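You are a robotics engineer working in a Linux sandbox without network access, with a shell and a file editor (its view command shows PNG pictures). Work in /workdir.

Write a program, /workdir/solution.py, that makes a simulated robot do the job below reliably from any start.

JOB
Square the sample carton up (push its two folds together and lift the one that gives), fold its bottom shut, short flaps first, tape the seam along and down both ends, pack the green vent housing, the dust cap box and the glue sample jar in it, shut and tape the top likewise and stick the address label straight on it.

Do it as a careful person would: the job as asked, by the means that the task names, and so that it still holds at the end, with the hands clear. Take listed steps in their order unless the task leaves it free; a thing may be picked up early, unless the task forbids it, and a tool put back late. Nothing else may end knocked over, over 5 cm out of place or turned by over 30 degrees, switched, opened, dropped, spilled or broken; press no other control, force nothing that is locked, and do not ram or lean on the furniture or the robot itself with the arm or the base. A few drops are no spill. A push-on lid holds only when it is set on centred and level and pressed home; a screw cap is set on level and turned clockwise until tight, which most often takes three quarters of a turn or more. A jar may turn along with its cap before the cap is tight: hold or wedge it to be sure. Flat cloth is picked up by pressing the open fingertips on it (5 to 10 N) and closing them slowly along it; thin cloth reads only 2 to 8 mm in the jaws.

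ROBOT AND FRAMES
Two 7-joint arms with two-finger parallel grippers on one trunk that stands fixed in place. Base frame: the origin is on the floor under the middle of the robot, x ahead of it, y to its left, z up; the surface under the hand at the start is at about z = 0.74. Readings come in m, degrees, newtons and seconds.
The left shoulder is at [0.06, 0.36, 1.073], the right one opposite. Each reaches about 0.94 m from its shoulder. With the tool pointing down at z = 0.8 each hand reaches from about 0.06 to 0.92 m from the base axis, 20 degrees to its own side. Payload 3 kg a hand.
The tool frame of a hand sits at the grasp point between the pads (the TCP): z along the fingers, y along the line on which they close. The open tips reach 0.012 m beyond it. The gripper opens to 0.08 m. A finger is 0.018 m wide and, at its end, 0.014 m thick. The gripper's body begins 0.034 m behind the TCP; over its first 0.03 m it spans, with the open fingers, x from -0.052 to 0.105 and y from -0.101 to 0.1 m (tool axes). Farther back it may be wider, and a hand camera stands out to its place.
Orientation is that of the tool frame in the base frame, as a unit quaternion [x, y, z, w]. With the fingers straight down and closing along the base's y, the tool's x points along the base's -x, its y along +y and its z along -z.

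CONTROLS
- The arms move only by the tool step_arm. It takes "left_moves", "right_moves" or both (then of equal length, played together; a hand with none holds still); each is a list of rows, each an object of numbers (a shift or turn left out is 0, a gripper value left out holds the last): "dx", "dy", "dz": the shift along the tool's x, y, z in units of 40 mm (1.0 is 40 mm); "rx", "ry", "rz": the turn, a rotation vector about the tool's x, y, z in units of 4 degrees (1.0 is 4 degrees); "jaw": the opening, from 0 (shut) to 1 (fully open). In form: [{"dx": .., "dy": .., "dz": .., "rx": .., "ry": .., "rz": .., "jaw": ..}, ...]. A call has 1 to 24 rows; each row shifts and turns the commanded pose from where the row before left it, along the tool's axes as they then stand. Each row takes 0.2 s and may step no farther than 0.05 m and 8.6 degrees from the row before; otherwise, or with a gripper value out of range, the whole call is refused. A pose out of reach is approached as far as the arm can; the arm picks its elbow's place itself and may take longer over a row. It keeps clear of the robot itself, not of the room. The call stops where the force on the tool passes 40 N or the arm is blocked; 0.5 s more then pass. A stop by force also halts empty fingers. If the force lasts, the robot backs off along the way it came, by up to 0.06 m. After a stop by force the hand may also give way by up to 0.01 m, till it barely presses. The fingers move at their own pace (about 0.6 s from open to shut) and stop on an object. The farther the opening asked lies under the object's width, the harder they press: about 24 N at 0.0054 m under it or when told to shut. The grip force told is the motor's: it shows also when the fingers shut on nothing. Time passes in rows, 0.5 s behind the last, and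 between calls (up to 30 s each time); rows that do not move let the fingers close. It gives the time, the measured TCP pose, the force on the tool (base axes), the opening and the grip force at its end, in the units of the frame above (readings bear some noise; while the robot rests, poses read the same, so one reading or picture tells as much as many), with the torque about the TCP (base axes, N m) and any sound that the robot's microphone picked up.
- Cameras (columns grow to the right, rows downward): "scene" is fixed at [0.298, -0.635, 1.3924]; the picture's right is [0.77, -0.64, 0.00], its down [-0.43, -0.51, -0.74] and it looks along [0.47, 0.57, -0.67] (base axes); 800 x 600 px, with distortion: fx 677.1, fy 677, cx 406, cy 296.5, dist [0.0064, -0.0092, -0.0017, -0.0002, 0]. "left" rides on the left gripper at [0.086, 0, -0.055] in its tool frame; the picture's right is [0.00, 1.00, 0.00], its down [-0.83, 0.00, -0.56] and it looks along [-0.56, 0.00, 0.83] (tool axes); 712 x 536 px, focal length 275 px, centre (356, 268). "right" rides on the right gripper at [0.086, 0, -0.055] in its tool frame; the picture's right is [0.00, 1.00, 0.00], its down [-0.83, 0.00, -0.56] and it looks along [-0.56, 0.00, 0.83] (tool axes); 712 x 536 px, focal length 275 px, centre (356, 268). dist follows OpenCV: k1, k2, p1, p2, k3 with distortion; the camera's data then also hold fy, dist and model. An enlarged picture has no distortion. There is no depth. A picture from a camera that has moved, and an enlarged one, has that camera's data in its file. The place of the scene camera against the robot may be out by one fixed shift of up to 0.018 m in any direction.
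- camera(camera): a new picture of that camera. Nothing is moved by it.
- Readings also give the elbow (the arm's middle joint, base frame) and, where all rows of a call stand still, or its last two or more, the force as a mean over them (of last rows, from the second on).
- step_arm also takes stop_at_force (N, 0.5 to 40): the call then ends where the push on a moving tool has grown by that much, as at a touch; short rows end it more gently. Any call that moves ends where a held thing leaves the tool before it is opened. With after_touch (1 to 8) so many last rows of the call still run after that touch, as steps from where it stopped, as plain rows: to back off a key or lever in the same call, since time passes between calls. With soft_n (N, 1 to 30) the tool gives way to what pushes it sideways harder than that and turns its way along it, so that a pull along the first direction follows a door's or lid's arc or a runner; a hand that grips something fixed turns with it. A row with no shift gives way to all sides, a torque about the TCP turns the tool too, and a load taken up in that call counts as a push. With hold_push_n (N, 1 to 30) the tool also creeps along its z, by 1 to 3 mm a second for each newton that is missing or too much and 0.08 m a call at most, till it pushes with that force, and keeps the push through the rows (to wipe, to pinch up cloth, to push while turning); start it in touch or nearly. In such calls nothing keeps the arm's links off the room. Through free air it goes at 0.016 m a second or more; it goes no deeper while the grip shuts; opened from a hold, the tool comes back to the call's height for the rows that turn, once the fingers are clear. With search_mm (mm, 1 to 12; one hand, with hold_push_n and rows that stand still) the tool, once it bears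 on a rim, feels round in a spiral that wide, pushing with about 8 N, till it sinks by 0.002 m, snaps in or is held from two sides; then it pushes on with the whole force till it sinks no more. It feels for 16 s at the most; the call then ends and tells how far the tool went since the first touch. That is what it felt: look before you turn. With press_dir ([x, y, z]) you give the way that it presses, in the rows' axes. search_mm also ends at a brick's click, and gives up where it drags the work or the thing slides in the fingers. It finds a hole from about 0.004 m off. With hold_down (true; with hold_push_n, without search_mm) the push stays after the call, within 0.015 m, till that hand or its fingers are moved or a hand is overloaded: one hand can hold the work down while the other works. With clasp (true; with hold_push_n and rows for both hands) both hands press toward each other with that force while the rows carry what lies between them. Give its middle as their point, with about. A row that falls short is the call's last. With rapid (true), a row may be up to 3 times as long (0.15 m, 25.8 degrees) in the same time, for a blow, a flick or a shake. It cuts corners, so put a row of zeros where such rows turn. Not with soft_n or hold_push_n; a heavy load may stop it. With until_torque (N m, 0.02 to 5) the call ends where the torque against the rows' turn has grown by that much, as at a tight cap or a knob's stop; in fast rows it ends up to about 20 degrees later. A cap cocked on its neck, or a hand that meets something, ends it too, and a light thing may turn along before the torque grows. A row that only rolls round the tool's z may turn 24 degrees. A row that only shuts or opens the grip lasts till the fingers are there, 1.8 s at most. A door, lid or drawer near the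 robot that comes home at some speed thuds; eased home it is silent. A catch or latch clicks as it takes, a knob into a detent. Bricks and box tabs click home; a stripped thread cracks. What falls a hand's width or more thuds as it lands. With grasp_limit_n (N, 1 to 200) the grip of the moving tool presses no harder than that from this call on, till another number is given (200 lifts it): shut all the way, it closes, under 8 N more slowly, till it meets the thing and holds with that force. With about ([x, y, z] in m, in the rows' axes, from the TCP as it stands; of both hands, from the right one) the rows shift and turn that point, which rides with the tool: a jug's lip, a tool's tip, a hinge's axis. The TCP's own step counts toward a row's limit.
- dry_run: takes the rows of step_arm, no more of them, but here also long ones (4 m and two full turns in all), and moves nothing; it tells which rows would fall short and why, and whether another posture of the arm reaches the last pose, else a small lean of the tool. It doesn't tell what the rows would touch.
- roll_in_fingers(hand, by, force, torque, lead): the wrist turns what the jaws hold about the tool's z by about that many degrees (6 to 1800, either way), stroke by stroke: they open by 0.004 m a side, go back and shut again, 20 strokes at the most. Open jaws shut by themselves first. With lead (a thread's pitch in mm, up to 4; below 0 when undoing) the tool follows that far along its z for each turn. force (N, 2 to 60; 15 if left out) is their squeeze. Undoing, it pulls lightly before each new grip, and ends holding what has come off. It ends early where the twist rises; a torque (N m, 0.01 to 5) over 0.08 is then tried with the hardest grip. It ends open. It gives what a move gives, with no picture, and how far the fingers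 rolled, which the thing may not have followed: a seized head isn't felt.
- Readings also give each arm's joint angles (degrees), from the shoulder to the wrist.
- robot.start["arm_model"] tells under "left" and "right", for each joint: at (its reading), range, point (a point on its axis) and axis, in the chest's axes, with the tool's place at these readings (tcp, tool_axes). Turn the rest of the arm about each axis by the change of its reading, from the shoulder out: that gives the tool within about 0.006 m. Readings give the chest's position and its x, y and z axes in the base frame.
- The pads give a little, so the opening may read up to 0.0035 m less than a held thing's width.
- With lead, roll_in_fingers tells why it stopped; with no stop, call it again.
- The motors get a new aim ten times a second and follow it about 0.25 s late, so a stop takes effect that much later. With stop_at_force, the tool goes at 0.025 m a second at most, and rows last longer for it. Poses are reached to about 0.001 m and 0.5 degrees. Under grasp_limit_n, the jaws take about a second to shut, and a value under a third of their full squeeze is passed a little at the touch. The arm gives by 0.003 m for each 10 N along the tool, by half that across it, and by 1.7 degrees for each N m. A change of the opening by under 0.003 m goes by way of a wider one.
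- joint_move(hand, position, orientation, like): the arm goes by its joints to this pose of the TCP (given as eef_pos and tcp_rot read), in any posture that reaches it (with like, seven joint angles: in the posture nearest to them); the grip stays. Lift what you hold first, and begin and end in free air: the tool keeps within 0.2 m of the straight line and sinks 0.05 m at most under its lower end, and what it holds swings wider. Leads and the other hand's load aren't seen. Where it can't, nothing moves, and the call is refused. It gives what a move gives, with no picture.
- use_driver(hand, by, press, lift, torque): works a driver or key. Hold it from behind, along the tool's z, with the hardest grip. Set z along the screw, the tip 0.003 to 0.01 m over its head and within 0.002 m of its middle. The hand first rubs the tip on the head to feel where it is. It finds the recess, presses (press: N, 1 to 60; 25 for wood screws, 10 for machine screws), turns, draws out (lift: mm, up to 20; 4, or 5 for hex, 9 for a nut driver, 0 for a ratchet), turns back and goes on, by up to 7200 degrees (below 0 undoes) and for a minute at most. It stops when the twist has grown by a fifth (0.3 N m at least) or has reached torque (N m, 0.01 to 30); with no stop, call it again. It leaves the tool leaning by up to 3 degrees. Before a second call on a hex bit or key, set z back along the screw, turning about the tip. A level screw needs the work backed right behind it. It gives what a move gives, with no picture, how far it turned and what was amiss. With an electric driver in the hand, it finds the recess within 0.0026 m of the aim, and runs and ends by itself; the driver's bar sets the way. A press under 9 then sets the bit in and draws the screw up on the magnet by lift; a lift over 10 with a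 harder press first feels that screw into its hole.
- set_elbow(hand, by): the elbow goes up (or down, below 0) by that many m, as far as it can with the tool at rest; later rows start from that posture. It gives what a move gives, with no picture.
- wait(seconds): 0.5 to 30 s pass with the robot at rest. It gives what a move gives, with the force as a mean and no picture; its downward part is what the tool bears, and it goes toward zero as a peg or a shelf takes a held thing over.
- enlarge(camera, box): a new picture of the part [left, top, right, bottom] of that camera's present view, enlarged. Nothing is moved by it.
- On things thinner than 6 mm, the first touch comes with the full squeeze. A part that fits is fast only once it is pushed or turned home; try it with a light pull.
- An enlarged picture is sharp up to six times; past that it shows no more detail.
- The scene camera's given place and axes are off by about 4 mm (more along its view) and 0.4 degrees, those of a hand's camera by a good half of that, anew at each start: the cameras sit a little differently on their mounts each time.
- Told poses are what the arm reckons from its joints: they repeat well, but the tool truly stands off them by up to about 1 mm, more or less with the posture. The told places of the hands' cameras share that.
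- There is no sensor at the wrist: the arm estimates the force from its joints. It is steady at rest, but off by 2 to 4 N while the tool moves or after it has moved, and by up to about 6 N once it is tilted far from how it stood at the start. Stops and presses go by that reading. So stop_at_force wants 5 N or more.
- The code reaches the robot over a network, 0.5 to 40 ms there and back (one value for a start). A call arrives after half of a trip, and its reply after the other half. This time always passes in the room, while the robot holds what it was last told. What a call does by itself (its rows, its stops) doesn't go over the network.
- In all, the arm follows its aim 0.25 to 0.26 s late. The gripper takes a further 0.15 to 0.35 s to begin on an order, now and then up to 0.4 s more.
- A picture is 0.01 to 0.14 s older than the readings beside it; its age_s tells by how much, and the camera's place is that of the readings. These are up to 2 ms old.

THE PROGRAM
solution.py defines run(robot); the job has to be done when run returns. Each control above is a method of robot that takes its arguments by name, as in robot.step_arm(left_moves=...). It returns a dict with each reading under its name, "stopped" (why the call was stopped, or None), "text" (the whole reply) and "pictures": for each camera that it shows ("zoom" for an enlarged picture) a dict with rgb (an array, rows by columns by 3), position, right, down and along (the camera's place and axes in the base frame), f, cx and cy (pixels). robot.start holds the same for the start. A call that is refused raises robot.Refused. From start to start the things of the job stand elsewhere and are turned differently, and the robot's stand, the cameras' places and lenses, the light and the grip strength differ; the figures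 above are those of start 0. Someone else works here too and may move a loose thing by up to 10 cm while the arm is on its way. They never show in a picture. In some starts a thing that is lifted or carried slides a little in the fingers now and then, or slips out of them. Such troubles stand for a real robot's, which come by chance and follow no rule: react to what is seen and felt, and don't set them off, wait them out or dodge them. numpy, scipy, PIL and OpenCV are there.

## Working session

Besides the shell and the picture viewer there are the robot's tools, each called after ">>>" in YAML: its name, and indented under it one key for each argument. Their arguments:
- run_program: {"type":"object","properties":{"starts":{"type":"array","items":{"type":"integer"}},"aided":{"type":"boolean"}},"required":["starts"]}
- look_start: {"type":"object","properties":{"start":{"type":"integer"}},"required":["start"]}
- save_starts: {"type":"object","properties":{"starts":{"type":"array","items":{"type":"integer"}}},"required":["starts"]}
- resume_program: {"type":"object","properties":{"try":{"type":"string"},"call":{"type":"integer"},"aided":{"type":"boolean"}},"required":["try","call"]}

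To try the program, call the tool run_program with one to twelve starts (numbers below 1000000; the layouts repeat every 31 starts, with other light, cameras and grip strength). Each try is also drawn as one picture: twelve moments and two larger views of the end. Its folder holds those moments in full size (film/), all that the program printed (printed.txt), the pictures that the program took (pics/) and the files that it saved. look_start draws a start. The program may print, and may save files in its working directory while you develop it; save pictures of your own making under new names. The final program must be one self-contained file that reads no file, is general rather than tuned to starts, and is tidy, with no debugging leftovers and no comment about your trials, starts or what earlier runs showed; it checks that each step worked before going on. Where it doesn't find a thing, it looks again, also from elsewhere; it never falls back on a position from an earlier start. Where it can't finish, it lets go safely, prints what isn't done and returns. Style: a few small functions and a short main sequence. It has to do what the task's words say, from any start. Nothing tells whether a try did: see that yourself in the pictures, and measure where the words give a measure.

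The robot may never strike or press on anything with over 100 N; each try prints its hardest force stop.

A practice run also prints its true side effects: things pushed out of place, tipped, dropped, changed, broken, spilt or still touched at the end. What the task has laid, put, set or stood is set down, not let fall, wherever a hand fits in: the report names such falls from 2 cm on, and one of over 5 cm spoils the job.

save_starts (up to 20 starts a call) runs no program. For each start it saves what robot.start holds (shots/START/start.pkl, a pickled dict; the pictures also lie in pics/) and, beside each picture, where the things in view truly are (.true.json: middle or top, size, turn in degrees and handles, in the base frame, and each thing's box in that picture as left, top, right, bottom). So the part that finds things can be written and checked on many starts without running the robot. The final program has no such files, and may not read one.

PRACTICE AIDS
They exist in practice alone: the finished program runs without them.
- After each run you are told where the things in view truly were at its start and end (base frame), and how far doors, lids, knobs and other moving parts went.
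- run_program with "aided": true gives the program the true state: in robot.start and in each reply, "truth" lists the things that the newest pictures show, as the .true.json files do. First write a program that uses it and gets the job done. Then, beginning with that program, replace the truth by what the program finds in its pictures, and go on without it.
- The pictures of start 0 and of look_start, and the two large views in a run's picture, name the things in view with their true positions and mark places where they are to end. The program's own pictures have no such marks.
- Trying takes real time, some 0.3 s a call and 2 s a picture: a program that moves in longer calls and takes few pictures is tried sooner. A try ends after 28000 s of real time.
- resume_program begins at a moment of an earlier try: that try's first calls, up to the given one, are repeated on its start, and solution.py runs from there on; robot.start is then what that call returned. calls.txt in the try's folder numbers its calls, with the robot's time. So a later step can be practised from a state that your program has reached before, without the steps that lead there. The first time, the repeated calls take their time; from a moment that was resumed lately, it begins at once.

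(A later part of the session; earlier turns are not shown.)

```bash
cd /workdir && sed -n 330,640p src/c_job.py
```

```text
    arms.both(outside, (0.148, 0.072), (0.178, 0.057))
    arms.both(outside, (0.178, 0.057), jaw=OPEN)
    arms.both(push, *zip(sweep(0, 158, 6)))
    arms.wait(9)
    arms.both(push, *zip(sweep(150, 60, 10)))
    arms.both(outside, (0.148, 0.112))


def fold_long_flaps(arms, carton, rim):
    def push(side, angle, rise=0.0):
        radius, tilt = np.interp(angle, [-72, -50, 0, 90], [0.08, 0.066, 0.05, 0.038]), np.interp(angle, [-48, 0, 60], [33, 10, 22])
        return on_flap(side, carton @ at(z=rim + LONG_CREASE + rise) @ rz(-90), HALF_WIDTH, angle, radius, tilt)

    first = -72 if rim == RIM_UPRIGHT else -24
    arms.travel(push, (first, 0.07), TABLE + rim + 0.12, jaw=OPEN)
    arms.both(push, *zip(sweep(first, 88, 6)), step=0.025)
    arms.wait(5)
    arms.both(push, *zip(sweep(80, 20, 10)), (20, 0.06))


def fold_shut(arms, bench, rim):
    fold_short_flaps(arms, bench[CARTON], rim)
    check_short_flaps(arms, rim)
    fold_long_flaps(arms, bench[CARTON], rim)


def flare(arms):
    """Bends the long top flaps outward to let a hand in."""
    def pull(side, angle, rise=0.0):
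        crease = WORK @ at(z=RIM_UPRIGHT + LONG_CREASE + rise) @ rz(-90)
        return on_flap(side, crease, HALF_WIDTH, angle, 0.06, np.interp(angle, [-60, 0], [0, 12]), pad=True)

    arms.travel(pull, (12, 0.05), TABLE + 0.23, jaw=OPEN)
    arms.both(pull, *zip(sweep(12, -88, 6)), step=0.02)
    arms.wait(7)
    arms.both(pull, *zip(sweep(-80, -20, 10)), (-20, 0.06))


def turn_over(arms, bench):
    """Clasps the carton by its long walls and rolls it end over end onto its taped bottom."""
    carton = find_carton(arms, bench, RIM_INVERTED, shut=True)

    def clasp(side, z, half, tilt, roll=0):
        edge = 0.009 * np.clip((90 - tilt) / 10, -1, 1)
        return carton @ at(0, 0.018, z) @ rz(-90) @ ry(roll) @ at(0, side * half, edge) @ abreast(side, tilt, edge)

    arms.travel(clasp, (0.26, 0.15, 20), jaw=0.06)
    arms.both(clasp, (0.19, 0.12, 70), (0.108, 0.1, 75))
    arms.both(clasp, (0.108, 0.077, 75), step=0.005, hold=1)
    require((arms.left.lag() - arms.right.lag()) @ carton[:3, 0] > 0.004, "the carton is not between the hands")
    arms.both(clasp, *((0.2, 0.077, 90, roll) for roll in sweep(0, 180, 6)), (0.12, 0.077, 118, 180), (0.09, 0.077, 118, 180), step=0.02)
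    arms.both(clasp, (0.075, 0.077, 118, 180), step=0.005, hold=1)
    arms.both(clasp, (0.08, 0.1, 118, 180), step=0.008)
    arms.both(clasp, (0.24, 0.11, 110, 180), *((0.24, 0.12, 90, roll) for roll in sweep(180, 0, 45)), (0.26, 0.14, 20))
    bench[CARTON] = carton @ at(0, 0.036)
    bring_to_work(arms, bench, RIM_UPRIGHT)


# Taping

GUN_WAYPOINT = at(0.65, -0.52, 1.0) @ DOWN
CREEP = 0.0002  # how far the gun sinks in the fingers for each degree that it is twisted in them


class Roller:
    """The roller of the gun in the right hand; its places are y (along the seam) and z from the middle of the lid."""

    def __init__(self, hand, lid):
        self.hand, self.lid, self.length, self.yaw = hand, lid, 0.1695, 0

    def pose(self, y, z, lean=0, twist=0, x=0.0):
        """The hand's pose when the gun leans forward and is twisted in the fingers, which give like a spring."""
        grip = self.lid @ at(x, y, z) @ rz(self.yaw) @ rx(-lean) @ at(-0.002, -0.0325, self.length)
        return grip @ ry(90) @ rz(180) @ ry(-GUN_LEAN) @ rz(twist)

    def go(self, *stations, step=0.006):
        """Moves the roller; tells whether tape was heard coming off the roll."""
        self.hand.arms.heard = ""
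        self.hand.move(*(self.pose(*station) for station in stations), step=step, hold=2)
        return "rip" in self.hand.arms.heard

    def felt(self):
        """Where the roller really is."""
        return relative(self.lid, self.hand.pose() @ relative(self.pose(0, 0), self.lid))[1:3, 3]


def handy_place(hand, gun):
    """Where the gun has to lie for the hand to reach its grip."""
    return hand.within_reach(at(z=0.01) @ gun @ GUN_GRIP) @ np.linalg.inv(at(z=0.01) @ GUN_GRIP)


def slide_gun(hand, start, end):
    """Shifts the gun along the table by the end of its handle."""
    hold = at(-0.07) @ GUN_GRIP
    if not near(start, end, 0.001, 1):
        hand.move(at(z=0.05) @ start @ hold, start @ hold, jaw=0.055, step=0.02, hold=2)
        hand.grip(0)
        hand.move(end @ hold, step=0.008, hold=1)
        hand.grip(0.055)
        hand.move(at(z=0.1) @ hand.aim)


def take_gun(arms, bench):
    """Lifts the gun; gives the place where it lay."""
    hand, home = arms.right, None
    for _ in range(5):
        hand.travel(hand.within_reach(bench[GUN] @ at(z=0.16) @ GUN_GRIP), jaw=OPEN)
        if not near(bench[GUN], find(arms, bench, GUN, hand), 0.015, 8):
            continue
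        gun, home = bench[GUN], bench[GUN] if home is None else home
        if hand.reach_to_spare(gun @ GUN_GRIP) < 0.003:
            bench[GUN] = handy_place(hand, gun)
            slide_gun(hand, gun, bench[GUN])
            continue
        hand.move(gun @ at(-0.012, 0, 0.05) @ GUN_GRIP, gun @ at(-0.012) @ GUN_GRIP, jaw=0.055, step=0.02, hold=2)
        hand.grip(0.026)
        hand.move(gun @ at(0.007) @ GUN_GRIP, step=0.004, hold=1)
        if abs(hand.grip(0) - 0.022) < 0.005:
            hand.move(at(z=0.1) @ hand.aim, step=0.02)
            return home
        hand.grip(0.055)
    raise Failed("could not grasp the tape gun")


def put_gun_back(arms, bench, home):
    hand, grip = arms.right, bench[GUN] @ GUN_GRIP
    hand.move(GUN_WAYPOINT, at(z=0.07) @ grip)
    hand.move(at(z=0.012) @ grip, step=0.02)
    hand.move(at(z=-0.001) @ grip, step=0.004, hold=2)
    hand.grip(0.055)
    hand.move(at(z=0.1) @ grip)
    slide_gun(hand, bench[GUN], home)
    bench[GUN] = home


def hold_down(hand, place):
    """Presses both fingertips on the long flaps and makes sure that these lie shut."""
    pose = place @ abreast(1, 30, -0.008)
    hand.move(at(z=0.045) @ pose)
    hand.move(at(z=-0.012) @ pose, step=0.007, hold=2)
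    require(abs(hand.pose()[2, 3] - pose[2, 3]) < 0.006, "the long flaps do not lie shut")


def tape_far_end(roller):
    """Rolls up the far end wall. The roller has to lie flat, and the weaker the grip, the more twist it takes to press."""
    hand = roller.hand
    hand.move(GUN_WAYPOINT, roller.pose(-0.12, 0.02 - TAIL, x=-0.17), roller.pose(-0.165, -TAIL, x=-0.1))
    roller.go((-0.16, -TAIL), (-0.146, -TAIL, 3), step=0.015)
    require_held(hand, GUN)
    hand.settle()
    roller.go((-0.131, -TAIL, 3), step=0.003)
    y, z = roller.felt()[0] + 0.005, -TAIL - 0.004
    twist = np.interp(hand.read("gripper_force"), [17, 20, 25, 30], [20, 15, 8, 3])
    roller.length += CREEP * twist
    roller.go(*((y, z, 3, part) for part in sweep(0, twist, 2)))
    for roller.yaw in (0, -2.5, 2.5, 0):
        z, twist = z + 0.01, twist + 1
        if roller.go((y, z - 0.009, 3, twist), (y, z, 3, twist)):
            break
    laid = roller.go((y, -0.004, 3, twist + 1))
    roller.length += CREEP * twist
    roller.go(*((y - 0.004, -0.004, 3, part) for part in sweep(twist, 0, 3)))
    require(laid, "the tape does not take")


def tape_top(roller, holder):
    over_edge = ((-0.123 - 0.0125 * cos(a), 0.0165 * sin(a), 3 - a / 30) for a in sweep(0, 90, 18))
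    roller.go(*over_edge, (-0.114, 0.007))
    roller.length += roller.felt()[1] - 0.0125
    require(roller.go((-0.112, 0.009), (-0.06, 0.009)) and abs(roller.felt()[0] + 0.06) < 0.008
            and roller.hand.read("opening") < 0.025, "the roller has not got onto the top")
    holder.move(at(z=0.055) @ holder.aim, step=0.01)
    hold_down(holder, roller.lid @ at(0.066, 0.04) @ rz(-90))
    along = ((y, np.interp(y, [0.04, 0.12], [0, 32])) for y in sweep(-0.06, 0.118, 0.006))
    require(roller.go(*((y, 0.009 - lean / 30000, lean) for y, lean in along)), "no tape comes off the roll")


def tape_near_end(roller):
    """Rolls down the near end wall, pushing nearly along the handle, and tips the blade onto the tape."""
    steep = np.interp(roller.hand.read("gripper_force"), [17, 26], [92, 72])
    over_edge = ((0.124 + 0.016 * sin(a), 0.012 * cos(a), np.interp(a, [0, 90], [32, steep])) for a in sweep(0, 90, 10))
    roller.go(*over_edge, (0.14, -0.008, steep))
    roller.hand.settle()
    roller.go((0.131, -0.008, steep), step=0.003)
    y = roller.felt()[0] - 0.0045
    laid = roller.go((y, -0.008, steep), (y - 0.001, -TAIL, steep))
    roller.go(*((y + 0.001, -TAIL, lean) for lean in sweep(steep, 58)), step=0.02)
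    for lean in (51, 45, 40, 36, 32, 28):
        roller.go((y + 0.001 + max(0, 0.024 * cos(lean) - 0.0105 * sin(lean) - 0.0135), -TAIL, lean), step=0.01)
        cut = "snap" in roller.hand.arms.heard
        if cut:
            break
    roller.go((0.165, -TAIL, lean))
    require(laid and cut, "the tape is not laid and cut at the near end")


def tape_seam(arms, bench, rim):
    left, right = arms.hands
    lid = bench[CARTON] @ at(z=rim + LID)
    roller = Roller(right, lid)
    right.park()
    left.travel(lid @ at(0, 0.065, 0.085) @ abreast(1, 30, -0.008), lid[2, 3] + 0.1, jaw=OPEN)
    hold_down(left, lid @ at(0, 0.065))
    home = take_gun(arms, bench)
    tape_far_end(roller)
    tape_top(roller, left)
    tape_near_end(roller)
    left.move(at(z=0.05) @ left.aim, at(0, 0.12, 0.15) @ left.aim, step=0.02)
    right.move(roller.pose(0.165, -0.02, 25), roller.pose(0.16, 0.04, 5), roller.pose(0.04, 0.04, x=-0.06), roller.pose(0, 0.04, x=-0.18))
    put_gun_back(arms, bench, home)
    check_tape(arms, lid)


# The label; its pose has +x from the free end toward the feeder

def by_tab(label, peeled, pitch, skew):
    """The pinch on the label's free end when that is bent up by pitch and a further length is peeled off."""
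    return label @ at(peeled - 0.019) @ ry(pitch) @ at(-0.031 - peeled) @ rz(-skew) @ ry(-90) @ rz(-90) @ DOWN


def pinch_skew(hand, label):
    """The least slant of the pinch that keeps the wrist bent and the hand clear of the carton."""
    bend = heading(label) - bearing(label[:3, 3] - hand.shoulder)
    return np.clip(bend - np.clip(bend, np.interp(label[1, 3], [0.05, 0.15], [13, 20]), np.interp(label[1, 3], [0, 0.05], [15, 45])), -24, 43)


def peel_label(arms, bench):
    hand = arms.left
    for _ in range(3):
        hand.travel(viewpoint(transform(bench[LABEL], (0, 0, FEEDER_HEIGHT)), -30, 0.22, 40), jaw=OPEN)
        label = find(arms, bench, LABEL, hand) @ at(z=FEEDER_HEIGHT)
        skew = pinch_skew(hand, label)
        grasp = by_tab(label, 0, 35, skew)
        around = at(*label[:3, :3] @ (-0.006, 0, -0.01)) @ grasp
        hand.travel(at(*label[:3, :3] @ (-0.028, 0, 0.006)) @ around, TABLE + 0.24, jaw=0.04)
        hand.move(around, step=0.008)
        hand.move(grasp, jaw=0, step=0.003, hold=4)
        hand.move(by_tab(label, 0, 50, skew), by_tab(label, 0.12, 50, skew), step=0.006)
        if label_in_hand(hand, label):
            return skew
        hand.grip(OPEN)
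    raise Failed("could not peel the label off")


def stick_label(arms, bench):
    carton = find_carton(arms, bench, RIM_UPRIGHT, shut=True)
    label = carton @ at(0.038, 0.024, RIM_UPRIGHT + LID) @ rz(-90)
    left, right = arms.hands

    def dab(x, y, z):
        return label @ at(x, y, z + 0.007) @ rz(-30) @ ry(34) @ rz(-150) @ DOWN @ at(z=-TIP)

    right.park()
    skew = peel_label(arms, bench)
    left.travel(by_tab(label @ at(0.034, 0, 0.09), 0, 45, skew), TABLE + 0.26)
    left.move(by_tab(label @ at(0.034, 0, 0.065), 0, 45, skew), by_tab(label @ at(0.016, 0, 0.038), 0, 45, skew),
              by_tab(label @ at(z=0.002), 0, 57 + skew / 10, skew), step=0.005)
    right.travel(at(0, -0.08, 0.04) @ dab(0.046, -0.014, 0.012), TABLE + 0.2, jaw=0)
    right.move(dab(0.046, -0.014, 0.012), step=0.02)
    right.move(dab(0.046, -0.014, -0.006), step=0.004, hold=3)
    left.grip(0.02)
    free = at(*label[:3, :3] @ (-0.006, 0, 0.01)) @ left.aim
    left.move(free, at(*label[:3, :3] @ (-0.045, 0, 0)) @ free, step=0.003)
    left.move(at(*label[:3, :3] @ (-0.08, 0.1, 0.1)) @ free)
    left.park()
    for x, y in ((0, -0.018), (-0.038, -0.018), (-0.038, 0.018), (0, 0.018), (0.038, 0.018)):
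        right.move(at(z=0.018) @ right.aim, dab(x, y, 0.012), dab(x, y, -0.006), step=0.006, hold=3)
    right.move(at(z=0.03) @ right.aim, step=0.01)
    check_label(arms, label)


# The job

def let_go(arms):
    arms.play({hand: [hand.aim] for hand in arms.hands}, jaw=OPEN)


def attempt(step, arms, *arguments):
    return step(arms, *arguments)


def run(robot):
    arms, bench = Arms(robot), {}
    steps = [("find the things", lambda: survey(arms, bench)),
             ("clear the work area", lambda: clear_work_area(arms, bench)),
             ("square the carton up", lambda: square_up(arms, bench)),
             ("fold the bottom", lambda: fold_shut(arms, bench, RIM_INVERTED)),
             ("tape the bottom", lambda: tape_seam(arms, bench, RIM_INVERTED)),
             ("turn the carton over", lambda: turn_over(arms, bench)),
             ("pack the goods", lambda: pack(arms, bench)),
             ("fold the top", lambda: fold_shut(arms, bench, RIM_UPRIGHT)),
             ("tape the top", lambda: tape_seam(arms, bench, RIM_UPRIGHT)),
             ("stick the label on", lambda: stick_label(arms, bench))]
    steps = choose(steps, arms, bench)
    try:
        while steps:
            begin(steps[0][0], arms, bench)
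            steps[0][1]()
            steps.pop(0)
        for hand in arms.hands:
            hand.park()
    except (Failed, robot.Refused) as trouble:
        print(f"Stopped: {trouble}. Not done: {', '.join(name for name, _ in steps)}.")
        failed(arms)
```

```bash
cd /workdir && cat lg rs mk; cat dev/aid.py dev/log.py dev/x1.py dev/off.py
```

```text
#!/bin/bash
# lg first last : log lines of the last run (env D) by call number, without joints
cd /workdir; D=${D:-$(ls -d runs/* | tail -1)}
awk -v a=${1:-0} -v b=${2:-9999} '/^#/{n=substr($1,2)+0} n>=a&&n<=b' $D/log.txt | sed -E "${Q:-s/ q\([^)]*\)//g}" | sed -E "s/<[a-z_<>]+//; s/ o(79|80)\.[0-9]//g; s/ \{.*//" | cut -c1-${W:-230}
#!/usr/bin/env python3
# rs run stepno|@call [last] [mode] [extra files]: builds solution.py to resume that run; prints the call number
import sys, glob, re, pickle, os, subprocess
os.chdir('/workdir'); a = sys.argv[1:] + ['99', 'aid'][len(sys.argv) - 3:]; D = sorted(glob.glob(f'runs/{a[0]}*'))[0]
names = ['find', 'clear', 'square', 'fold the b', 'tape the b', 'turn', 'pack', 'fold the t', 'tape the t', 'stick']
rows = [(int(re.search(r'call (\d+)', l)[1]), next(i for i, n in enumerate(names) if l[3:].startswith(n)), l[l.index('{'):].strip()) for l in open(D + '/log.txt') if l.startswith('==')]
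if a[1][0] == '@': call = int(a[1][1:]); _, n, bench = [r for r in rows if r[0] <= call][-1]
else: call, n, bench = [r for r in rows if r[1] == int(a[1])][0]
A = pickle.load(open(D + '/aims.pkl', 'rb')); aim = A[max(k for k in A if k <= call)]
subprocess.run(['./mk', *a[3:]], env={**os.environ, 'PRE': f"FIRST,LAST,BASE={n},{a[2]},{call};BENCH={bench};AIM={aim}\n" + os.environ.get('PRE', '')}); print(D, 'call', call)
#!/bin/bash
# mk aid|see [extra dev files] ; env PRE = python appended
cd /workdir; m=$1; shift
if [ $m = aid ]; then cat src/a_base.py src/c_job.py dev/log.py dev/aid.py "$@"; else cat src/a_base.py src/b_see.py src/c_job.py dev/log.py "$@"; fi > solution.py
echo "$PRE" >> solution.py; python3 -m py_compile solution.py

# ---- truth stand-ins for the vision
class View:
    def __init__(s, p, hand): pass
def find(arms, bench, name, hand):
    hand.look()
    if name != FLAT and NAMES[name] not in FRESH: log("   ! not seen", name); arms.robot.camera(camera="scene")
    pose = true_pose(name)
    if name in GOODS and name in bench:
        d = heading(pose) - heading(bench[name]); pose = pose @ rz(-d + (0 if name == JAR else wrap(d, 180)))
    bench[name] = pose
    return pose
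def survey(arms, bench):
    arms.travel(lambda s: viewpoint((.72, .12 if s > 0 else -.3, TABLE), 0, .4), (), jaw=OPEN)
    arms.left.look(); arms.right.look()
    arms.travel(lambda s: viewpoint((.74, .02 if s > 0 else -.6, TABLE), -60 if s > 0 else -10, .36), ())
    arms.left.look(); arms.right.look()
    for n in NAMES: bench[n] = true_pose(n)
    neighbour(bench)
def neighbour(bench): bench[NEIGHBOUR] = at(.75, max(.33, *(bench[n][1, 3] + .13 for n in (*GOODS, LABEL))), TABLE)
def true_carton(guess):
    c = lambda n: np.array(TRUTH[n]["centre"])
    m = (c("left wall") + c("right wall")) / 2; d = c("left wall") - c("right wall")
    return at(m[0], m[1], TABLE) @ rz(heading(guess) + wrap(bearing(d) - 90 - heading(guess), 180))
def find_carton(arms, bench, rim, shut=False):
    guess = bench[CARTON]
    arms.travel(lambda s: viewpoint(transform(guess, (0, 0, rim)), -65 * s, .38, 36), (), jaw=OPEN)
    arms.left.look(); arms.right.look()
    if MOCK: return guess
    B = bench[CARTON] = true_carton(guess); log("   carton off", ints(difference(guess, B)[0] * 1000), round(difference(guess, B)[1][2], 1))
    return B
def check_packed(arms, bench, hand): hand.move(viewpoint(transform(WORK, (0, 0, .03)), 50, .3, 5), jaw=OPEN); hand.look(); log("   in", [(n, ints(transform(np.linalg.inv(WORK), FRESH[NAMES[n]]["centre"]) * 1000), FRESH[NAMES[n]]["tilt"]) for n in GOODS if NAMES[n] in FRESH and n not in bench])
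def check_short_flaps(arms, rim): arms.left.look(); arms.right.look(); log("   flaps", state())
def check_tape(arms, lid):
    arms.travel(lambda s: arms.hands[s < 0].within_reach(viewpoint(transform(lid, (0, s * .12, -.006)), -20 if s > 0 else 125, .2, 48)), (), lid[2, 3] + .094, jaw=OPEN)
    arms.left.look(); arms.right.look(); log("   taped", state())
def label_in_hand(hand, label): hand.look(); return MOCK or TRUTH[NAMES[LABEL]]["centre"][2] > .84
def check_label(arms, label):
    arms.right.travel(viewpoint(label[:3, 3], 70, .2), TABLE + .2, jaw=OPEN); arms.right.look(); t = TRUTH[NAMES[LABEL]]
    log("   label", ints(transform(np.linalg.inv(label), t["centre"]) * 1000), wrap(t["yaw"] + 90 - heading(label)), t["foot_top_z"])
MOCK = False

# ---- development log
import pickle, sys, traceback
np.set_printoptions(precision=4, suppress=True, linewidth=200)
LOG, LOOKS, TRUTH, FRESH, COUNT = [], [], {}, {}, [0]
NAMES = {HOUSING: "green vent housing", BOX: "dust cap box", JAR: "glue sample jar", GUN: "red tape gun", LABEL: "address label", FLAT: "sample carton"}
def log(*a): LOG.append(" ".join(str(x) for x in a))
def where():
    f = sys._getframe(1); out = []
    while f:
        n = f.f_code.co_name
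        if n == "_run" or n == "run": break
        if n not in ("play", "move", "both", "call", "<lambda>", "attempt", "look", "_play", "go", "_go", "_look", "<genexpr>"): out.append(n)
        f = f.f_back
    return "<".join(out[:2])
def ints(v): return ",".join(str(int(round(x))) for x in v)
class Spy:
    def __init__(s, robot): s._r = robot; s.start = robot.start; s.Refused = robot.Refused; s.take(robot.start)
    def take(s, r):
        FRESH.clear(); FRESH.update({t["name"].replace("sample carton ", ""): t for t in r.get("truth", [])}); TRUTH.update(FRESH)
    def __getattr__(s, name):
        def call(**kw):
            r = getattr(s._r, name)(**kw); COUNT[0] += 1; s.take(r)
            extra = [l[:170] for l in r["text"].split("\n") if l and not (l.startswith(("left_", "right_", "chest", "clock", "stops so far")) or "joints allow" in l)]
            if name in ("camera", "enlarge"):
                for cam, p in r["pictures"].items():
                    if p: LOOKS.append(dict(tag=where(), call=COUNT[0], cam=cam, position=p["position"], truth=dict(FRESH)))
            elif extra: log("   !", COUNT[0], where(), *extra)
            return r
        return call
def state():
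    g = lambda n: f"{FRESH[n]['now']:.0f}" if n in FRESH else "?"
    c = FRESH.get("sample carton")
    return (f"c[{ints(np.array(c['centre']) * 1000)} {c['yaw']:.0f} {c['tilt']}]" if c else "") + " w" + (g("left wall") if "left wall" in FRESH else g("right wall")) + "".join(" " + e[0] + ",".join(g(f"{w} {e} flap") for w in ("left", "right", "front", "back")) for e in ("bottom", "top"))
_play0 = Arms.play
def _play(self, paths, *a, **kw):
    try: return _play0(self, paths, *a, **kw)
    finally:
        AIMS[COUNT[0]] = [h.aim.tolist() for h in self.hands]
        log(f"#{COUNT[0]} {self.reply['clock']:.0f}s {where()}", *(f"{h.name[0].upper()}[{ints(h.pose()[:3, 3] * 1000)}] e{ints(h.lag() * 1000)} F{ints(h.read('force'))} o{h.read('opening') * 1000:.1f} q({ints(h.read('joint angles'))})" for h in paths), "|", state())
Arms.play = _play
_go0 = Roller.go
def _go(s, *st, **k):
    v = _go0(s, *st, **k); LOG[-1] = LOG[-1].split("|")[0] + f"aim {st[-1][0]*1000:.1f},{st[-1][1]*1000:.1f} felt {(s.felt() * 1000).round(1)} rot {difference(s.hand.aim, s.hand.pose())[1][2]:.2f} len {s.length*1000:.1f} g {s.hand.read('gripper_force'):.0f}"; return v
Roller.go = _go
_settle0 = Hand.settle
def _settle(self):
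    _settle0(self); AIMS[COUNT[0]] = [h.aim.tolist() for h in self.arms.hands]
Hand.settle = _settle
def true_pose(name, src=TRUTH):
    if name == FLAT and "left wall" in src and src is TRUTH and not MOCK:
        a, b = (np.array(src[n]["centre"]) for n in ("left wall", "back wall")); return at(a[0], a[1], TABLE) @ rz(bearing(a - b) - 90) @ at(0, -.04)
    t = src[NAMES[name]]; pose = at(*t["centre"][:2], TABLE) @ rz(t["yaw"] + (90 if name in (FLAT, LABEL) else 0))
    return pose @ at(.036, .008) if name == GUN else pose
FIRST, LAST, BENCH, AIM, AIMS, BASE, MOCK = 0, 99, {}, None, {}, 0, False
def resync(arms):
    for h, a in zip(arms.hands, AIM or ()): h.aim = np.array(a)
def choose(steps, arms, bench):
    resync(arms)
    bench.update({k: at(v[0], v[1], TABLE) @ rz(v[2]) for k, v in BENCH.items()})
    if FIRST > 2: bench.setdefault(CARTON, WORK)
    return steps[FIRST:LAST + 1]
def begin(name, arms, bench):
    log(f"== {name} (call {COUNT[0]})", {k: (round(float(v[0, 3]), 4), round(float(v[1, 3]), 4), round(float(heading(v)), 1)) for k, v in bench.items()})
def failed(arms): log("FAILED", [f.name for f in traceback.extract_tb(sys.exc_info()[2])][2:], sys.exc_info()[1])
_run = run
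def run(robot):
    COUNT[0] = BASE; AIMS[BASE] = AIM
    try: _run(Spy(robot))
    except Exception: log("CRASH", traceback.format_exc()[-1200:]); print("CRASH")
    open("log.txt", "w").write("\n".join(LOG) + "\n"); pickle.dump(LOOKS, open("looks.pkl", "wb")); pickle.dump(AIMS, open("aims.pkl", "wb"))
def _run(robot):
    arms = Arms(robot); bench = {}; choose([], arms, bench); hand = arms.right; lid = WORK @ at(z=RIM_INVERTED + LID)
    r = Roller(hand, lid)
    def yawed(a): r.lid = lid @ at(0, -.1355) @ rz(a) @ at(0, .1355); log("yaw", a)
    r.go((-.146, -.07, 3), step=.01); hand.settle()
    for a in (6, -6, 4.5, -4.5, 3.2, -3.2, 2.2, -2.2, 1.4, -1.4, .7, -.7):
        yawed(a); r.go((-.139, -.07, 3), (-.1305, -.07, 3), (-.1305, -.07, 3, 5), (-.1305, -.07, 3, 9))
        if r.go((-.1305, -.058, 3, 10)): break
        r.go((-.135, -.058, 3, 5), (-.135, -.058, 3, 0), (-.139, -.058, 3, 0))
    yawed(8)
    for z in (-.046, -.034, -.022, -.01): r.go((-.1305, z, 3, 11))
import json, numpy as np, cv2, sys
exec(open('/workdir/dev/lib.py').read())
def load(path):
    p = {k: (np.array(v) if isinstance(v, list) else v) for k, v in json.load(open(path[:-4] + '.json')).items()}
    p['rgb'] = cv2.imread(path)[:, :, ::-1].copy()
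    return p
def ortho(pic, M, x0, x1, y0, y1, res):
    xs = np.arange(x0, x1, res); ys = np.arange(y1, y0, -res)
    X, Y = np.meshgrid(xs, ys)
    P = np.stack([X, Y, 0 * X], -1).reshape(-1, 3) @ M[:3, :3].T + M[:3, 3]
    uv = proj(pic, P).reshape(*X.shape, 2).astype(np.float32) - .5
    return cv2.remap(pic['rgb'], uv[..., 0], uv[..., 1], cv2.INTER_LINEAR)
def grid(im, x0, x1, y0, y1, res, g):
    for x in np.arange(np.ceil(x0 / g) * g, x1, g):
        u = int(round((x - x0) / res)); cv2.putText(im, f'{x*1000:.0f}', (u - 10, 12), 0, .35, (0, 255, 255))
        for y in np.arange(np.ceil(y0 / g) * g, y1, g):
            v = int(round((y1 - y) / res)); cv2.circle(im, (u, v), 1, (0, 255, 255), -1); cv2.putText(im, f'{y*1000:.0f}', (0, v + 3), 0, .35, (0, 255, 255))
    return im
def save(p, im): cv2.imwrite(p, np.ascontiguousarray(im[:, :, ::-1]))
def ray(pic, u, v):
    d = pic['along'] + pic['right'] * (u - pic['cx']) / pic['f'] + pic['down'] * (v - pic['cy']) / pic['f']
    return d / np.linalg.norm(d)
def tri(obs):
    A = np.zeros((3, 3)); b = np.zeros(3)
    for pic, u, v in obs:
        d = ray(pic, u, v); Q = np.eye(3) - np.outer(d, d); A += Q; b += Q @ pic['position']
    return np.linalg.solve(A, b)
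exec(open('/workdir/dev/kin.py').read())
```

```bash
cd /workdir && for s in 45 51; do echo "--- $s"; grep -n "tape_far_end\|heard\|take_gun" runs/063_start$s/log.txt | tail -22 | sed -E 's/ q\([^)]*\)//g' | cut -c1-200; done; echo; for r in 057_start51 057_start47 061_start45; do echo "--- $r"; grep  "tape_far\|tape_seam\|heard\|lay_tape\|_run\|roll" runs/$r/log.txt | sed -E 's/ q\([^)]*\)//g' | cut -c1-170 | head -24; done
```

```text
--- 45
62:#71 178s travel<take_gun R[790,-538,932] e1,-2,1 F0,1,1 o80.1 | c[615,-237,871 -20 90] w89 b90,90,90,90 t0,?,1,0
63:#73 180s take_gun<tape_seam R[777,-538,770] e-1,0,-1 F-2,2,0 o55.1 | c[615,-237,871 -20 90] w89 b90,90,90,90 t0,?,1,0
64:#74 182s grip<take_gun R[777,-538,770] e-1,0,-1 F0,1,0 o26.0 | c[615,-237,871 -20 90] w89 b90,90,90,90 t0,?,1,0
65:#75 183s take_gun<tape_seam R[796,-535,771] e-1,0,0 F-2,1,0 o26.0 | c[615,-237,871 -20 90] w89 b90,90,90,90 t0,?,1,0
66:#76 184s grip<take_gun R[795,-535,770] e-1,0,-1 F0,0,0 o22.1 | c[615,-237,871 -20 90] w89 b90,90,90,90 t0,?,1,0
67:#77 186s take_gun<tape_seam R[795,-534,870] e-1,0,-1 F-1,1,-4 o22.1 | c[615,-237,871 -20 90] w89 b90,90,90,90 t0,?,1,0
68:#78 191s tape_far_end<tape_seam R[795,-324,1034] e-1,-1,-1 F-2,-1,-2 o22.1 | c[615,-237,871 -20 90] w89 b90,90,90,90 t0,?,1,0
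69:#79 194s tape_far_end<tape_seam R[802,-220,1035] e-1,0,-2 F-2,-2,-2 o22.1 aim -146.0,-58.0 felt [-144.   -60.1] rot 0.19 len 169.5 g 21
70:#80 196s tape_far_end<tape_seam R[790,-215,1038] e1,0,1 F1,-1,-1 o22.1 aim -131.0,-58.0 felt [-135.1  -57. ] rot -0.90 len 169.5 g 20
71:#81 199s tape_far_end<tape_seam R[792,-216,1038] e3,-2,2 F5,-2,0 o26.5 aim -130.1,-62.0 felt [-96.9 -51.4] rot -2.59 len 172.6 g 20
72:#82 200s tape_far_end<tape_seam R[791,-217,1047] e2,-2,1 F5,-2,-3 o27.3 aim -130.1,-52.0 felt [-92.8 -40.3] rot -2.43 len 172.6 g 20
73:#83 202s tape_far_end<tape_seam R[790,-217,1057] e2,-2,1 F6,-2,-3 o27.8 aim -130.1,-42.0 felt [-89.7 -29.3] rot -2.28 len 172.6 g 20
74:#84 203s tape_far_end<tape_seam R[791,-216,1067] e2,-2,1 F3,-2,-1 o28.1 aim -130.1,-32.0 felt [-87.3 -18. ] rot -2.27 len 172.6 g 20
75:#85 205s tape_far_end<tape_seam R[790,-216,1077] e2,-2,1 F6,-4,-2 o28.6 aim -130.1,-22.0 felt [-84.5  -6.9] rot -2.48 len 172.6 g 20
76:#86 206s tape_far_end<tape_seam R[790,-216,1095] e2,-2,1 F5,-3,-3 o28.9 aim -130.1,-4.0 felt [-82.2  11.4] rot -2.73 len 172.6 g 20
77:#87 209s tape_far_end<tape_seam R[793,-216,1098] e1,0,1 F-2,-1,0 o22.1 aim -134.1,-4.0 felt [-135.3   -3.5] rot -0.14 len 176.4 g 20
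78:FAILED ['tape_seam', 'tape_far_end', 'require'] the tape does not take
--- 51
79:#93 217s travel<take_gun R[771,-604,932] e1,0,1 F0,1,2 o79.6 | c[617,-237,871 -19 90] w89 b90,90,90,90 t1,?,0,1
80:#95 220s take_gun<tape_seam R[757,-602,770] e-1,0,-1 F0,0,1 o54.6 | c[617,-237,871 -19 90] w89 b90,90,90,90 t1,?,0,1
81:#96 221s grip<take_gun R[758,-602,770] e-1,0,-1 F0,1,0 o25.7 | c[617,-237,871 -19 90] w89 b90,90,90,90 t1,?,0,1
82:#97 222s take_gun<tape_seam R[776,-604,770] e-1,0,-1 F-2,2,0 o25.7 | c[617,-237,871 -19 90] w89 b90,90,90,90 t1,?,0,1
83:#98 224s grip<take_gun R[776,-604,770] e-1,0,-1 F-1,1,1 o21.9 | c[617,-237,871 -19 90] w89 b90,90,90,90 t1,?,0,1
84:#99 226s take_gun<tape_seam R[776,-605,870] e-1,-1,-1 F1,1,-4 o21.9 | c[617,-237,871 -19 90] w89 b90,90,90,90 t1,?,0,1
85:#100 231s tape_far_end<tape_seam R[794,-324,1034] e-1,-1,-2 F-1,0,-2 o21.9 | c[617,-237,871 -19 90] w89 b90,90,90,90 t1,?,1,1
86:#101 233s tape_far_end<tape_seam R[802,-220,1036] e-2,-1,-1 F-1,2,-3 o21.9 aim -146.0,-58.0 felt [-144.2  -59.5] rot 0.04 len 169.5 g 26
87:#102 235s tape_far_end<tape_seam R[791,-216,1037] e2,-1,0 F2,1,-2 o21.9 aim -131.0,-58.0 felt [-135.7  -58.1] rot -0.91 len 169.5 g 25
88:#103 237s tape_far_end<tape_seam R[792,-216,1036] e2,-1,1 F5,0,-3 o24.0 aim -130.7,-62.0 felt [-115.6  -57.4] rot -1.79 len 171.1 g 25
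89:#104 239s tape_far_end<tape_seam R[792,-216,1044] e2,-2,0 F4,-1,-5 o24.1 aim -130.7,-52.0 felt [-113.2  -47.9] rot -1.79 len 171.1 g 25
90:   ! 105 tape_far_end<tape_seam heard: rip
91:#105 240s tape_far_end<tape_seam R[792,-217,1055] e3,-2,0 F4,-1,-5 o24.7 aim -130.7,-42.0 felt [-111.2  -37.2] rot -2.04 len 171.1 g 25
92:#106 243s tape_far_end<tape_seam R[792,-217,1093] e3,-1,1 F4,0,-4 o24.8 aim -130.7,-4.0 felt [-109.     2.1] rot -2.28 len 171.1 g 25
93:#107 245s tape_far_end<tape_seam R[793,-217,1095] e1,0,0 F-2,2,-4 o21.9 aim -134.7,-4.0 felt [-136.4   -3.8] rot -0.29 len 173.0 g 25
94:FAILED ['tape_seam', 'tape_far_end', 'require'] the tape does not take

--- 057_start51
#90 208s travel<tape_seam L[585,-138,1023] e1,0,0 F1,1,0 o79.6 | c[617,-237,871 -20 90] w90 b89,88,47,45 t1,?,0,1
#91 209s hold_down<tape_seam L[584,-138,984] e0,0,0 F0,0,1 o79.6 | c[617,-237,871 -20 90] w90 b89,87,47,45 t1,?,0,1
#92 212s hold_down<tape_seam L[584,-140,939] e-1,-2,12 F0,1,21 o77.7 | c[617,-237,871 -20 90] w90 b90,90,90,90 t1,?,1,0
#95 217s take_gun<tape_seam R[759,-602,771] e-1,1,0 F1,1,2 o54.6 | c[617,-238,871 -20 90] w90 b90,90,90,90 t1,?,1,0
#97 220s take_gun<tape_seam R[759,-602,870] e-1,0,-1 F0,0,-4 o21.9 | c[617,-238,871 -20 90] w90 b90,90,90,90 t1,?,1,0
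#98 226s tape_far_end<tape_seam R[796,-324,1046] e1,-1,0 F-2,2,-2 o21.9 | c[617,-238,871 -20 90] w89 b90,90,90,90 t1,?,1,0
#99 227s tape_far_end<tape_seam R[826,-229,1046] e1,-1,-1 F-2,1,-2 o21.9 | c[617,-238,871 -20 90] w89 b90,90,90,90 t1,?,1,?
#100 228s tape_far_end<tape_seam R[813,-223,1046] e1,0,0 F0,1,-3 o21.9 | c[617,-238,871 -20 90] w89 b90,90,90,90 t1,?,1,?
#101 231s tape_far_end<tape_seam R[797,-218,1047] e1,-1,0 F4,0,-3 o22.1 | c[617,-238,871 -20 90] w89 b90,90,90,90 t1,?,1,?
#102 232s tape_far_end<tape_seam R[794,-217,1047] e1,-1,0 F4,0,-2 o22.4 | c[617,-238,871 -20 90] w89 b90,90,90,90 t1,?,1,?
   ! 103 roll_out<tape_far_end heard: rip
#103 235s roll_out<tape_far_end R[794,-217,1096] e1,-1,0 F3,1,-4 o22.4 | c[617,-238,871 -20 90] w89 b90,90,90,90 t1,?,1,0
   ! 104 roll_out<tape_top heard: rip
#104 238s roll_out<tape_top R[782,-212,1118] e0,0,4 F1,0,7 o21.9 | c[617,-237,871 -20 90] w89 b90,90,90,90 t1,?,1,0
   ! 105 roll_out<tape_top heard: rip, rip
#105 241s roll_out<tape_top R[732,-194,1118] e0,0,4 F2,0,7 o21.9 | c[617,-237,871 -20 90] w89 b90,90,90,90 t1,?,1,0
#106 243s tape_top<tape_seam L[584,-138,980] e0,0,-1 F0,-1,2 o79.6 | c[617,-237,871 -20 90] w89 b90,90,90,90 t1,?,0,?
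   ! 109 roll_out<tape_top heard: rip, rip, rip
   ! 110 roll_out<tape_top heard: rip, rip
   ! 111 roll_out<tape_top heard: rip
#111 262s roll_out<tape_top R[451,-91,1096] e0,0,2 F1,1,3 o21.9 | c[617,-237,871 -20 90] w89 b90,90,90,90 t1,?,?,1
#112 267s roll_out<tape_near_end R[380,-65,1030] e-1,1,0 F-1,1,-4 o21.9 | c[617,-237,871 -20 90] w89 b90,90,90,90 t1,?,?,1
   ! 113 tape_near_end<tape_seam heard: rip
#113 269s tape_near_end<tape_seam R[389,-69,1030] e-2,0,-1 F-6,3,-4 o22.4 | c[617,-237,871 -20 90] w89 b90,90,90,90 t1,?,?,1
--- 057_start47
#93 219s travel<tape_seam L[585,-138,1023] e1,0,0 F0,-1,0 o79.7 | c[616,-238,871 -20 90] w89 b87,88,47,44 t0,?,2,0
#94 220s hold_down<tape_seam L[584,-138,984] e-1,0,0 F0,0,-1 o79.7 | c[616,-238,871 -20 90] w89 b87,88,47,44 t0,?,2,0
#95 223s hold_down<tape_seam L[584,-140,939] e0,-2,12 F0,1,20 o78.0 | c[616,-238,871 -20 90] w89 b90,90,90,90 t0,?,1,1
#98 228s take_gun<tape_seam R[762,-750,770] e1,1,-1 F-1,2,-1 o55.0 | c[616,-238,871 -20 90] w89 b90,90,90,90 t0,?,1,1
#100 233s take_gun<tape_seam R[763,-750,870] e2,0,-1 F-1,2,-5 o21.8 | c[616,-238,871 -20 90] w89 b90,90,90,90 t0,?,1,1
#102 240s tape_far_end<tape_seam R[797,-326,1046] e1,-2,-1 F-3,1,-3 o21.8 | c[616,-238,871 -20 90] w89 b90,90,90,90 t0,?,2,0
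#103 243s tape_far_end<tape_seam R[826,-229,1046] e1,-1,-1 F-3,-1,-3 o21.8 | c[616,-238,871 -20 90] w89 b90,90,90,90 t0,?,1,?
#104 244s tape_far_end<tape_seam R[814,-223,1046] e1,0,0 F-2,0,-4 o21.8 | c[616,-238,871 -20 90] w89 b90,90,90,90 t0,?,1,?
#105 246s tape_far_end<tape_seam R[798,-219,1047] e2,-2,0 F4,-2,-4 o22.1 | c[616,-238,871 -20 90] w89 b90,90,90,90 t0,?,1,?
#106 248s tape_far_end<tape_seam R[796,-218,1047] e2,-2,0 F4,-3,-4 o22.1 | c[616,-238,871 -20 90] w89 b90,90,90,90 t0,?,1,?
   ! 107 roll_out<tape_far_end heard: rip, rip
#107 250s roll_out<tape_far_end R[795,-218,1095] e1,-1,0 F1,-2,-4 o22.1 | c[616,-238,871 -20 90] w89 b90,90,90,90 t0,?,1,1
   ! 108 roll_out<tape_top heard: rip
#108 253s roll_out<tape_top R[782,-212,1116] e0,0,3 F-1,0,5 o21.8 | c[616,-238,871 -20 90] w89 b90,90,90,90 t0,?,1,1
   ! 109 roll_out<tape_top heard: rip
#109 256s roll_out<tape_top R[731,-194,1117] e0,0,4 F0,-1,6 o21.8 | c[616,-238,871 -20 90] w89 b90,90,90,90 t0,?,1,1
   ! 110 tape_top<tape_seam heard: rip
#110 258s tape_top<tape_seam L[584,-138,982] e-1,0,0 F2,0,-2 o79.7 | c[617,-237,871 -20 90] w89 b90,90,90,90 t0,?,?,1
   ! 113 roll_out<tape_top heard: rip, rip, rip
   ! 114 roll_out<tape_top heard: rip, rip
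   ! 115 roll_out<tape_top heard: rip
#115 277s roll_out<tape_top R[451,-92,1094] e0,0,2 F-1,0,5 o22.1 | c[616,-238,871 -20 90] w89 b90,90,90,90 t0,?,?,0
#116 283s roll_out<tape_near_end R[381,-66,1030] e-1,0,0 F-3,-1,-2 o21.8 | c[616,-238,871 -20 90] w89 b90,90,90,90 t0,?,?,0
   ! 117 tape_near_end<tape_seam heard: rip
--- 061_start45
   ! 87  heard: rip
   ! 89  heard: rip
   ! 90  heard: rip
```

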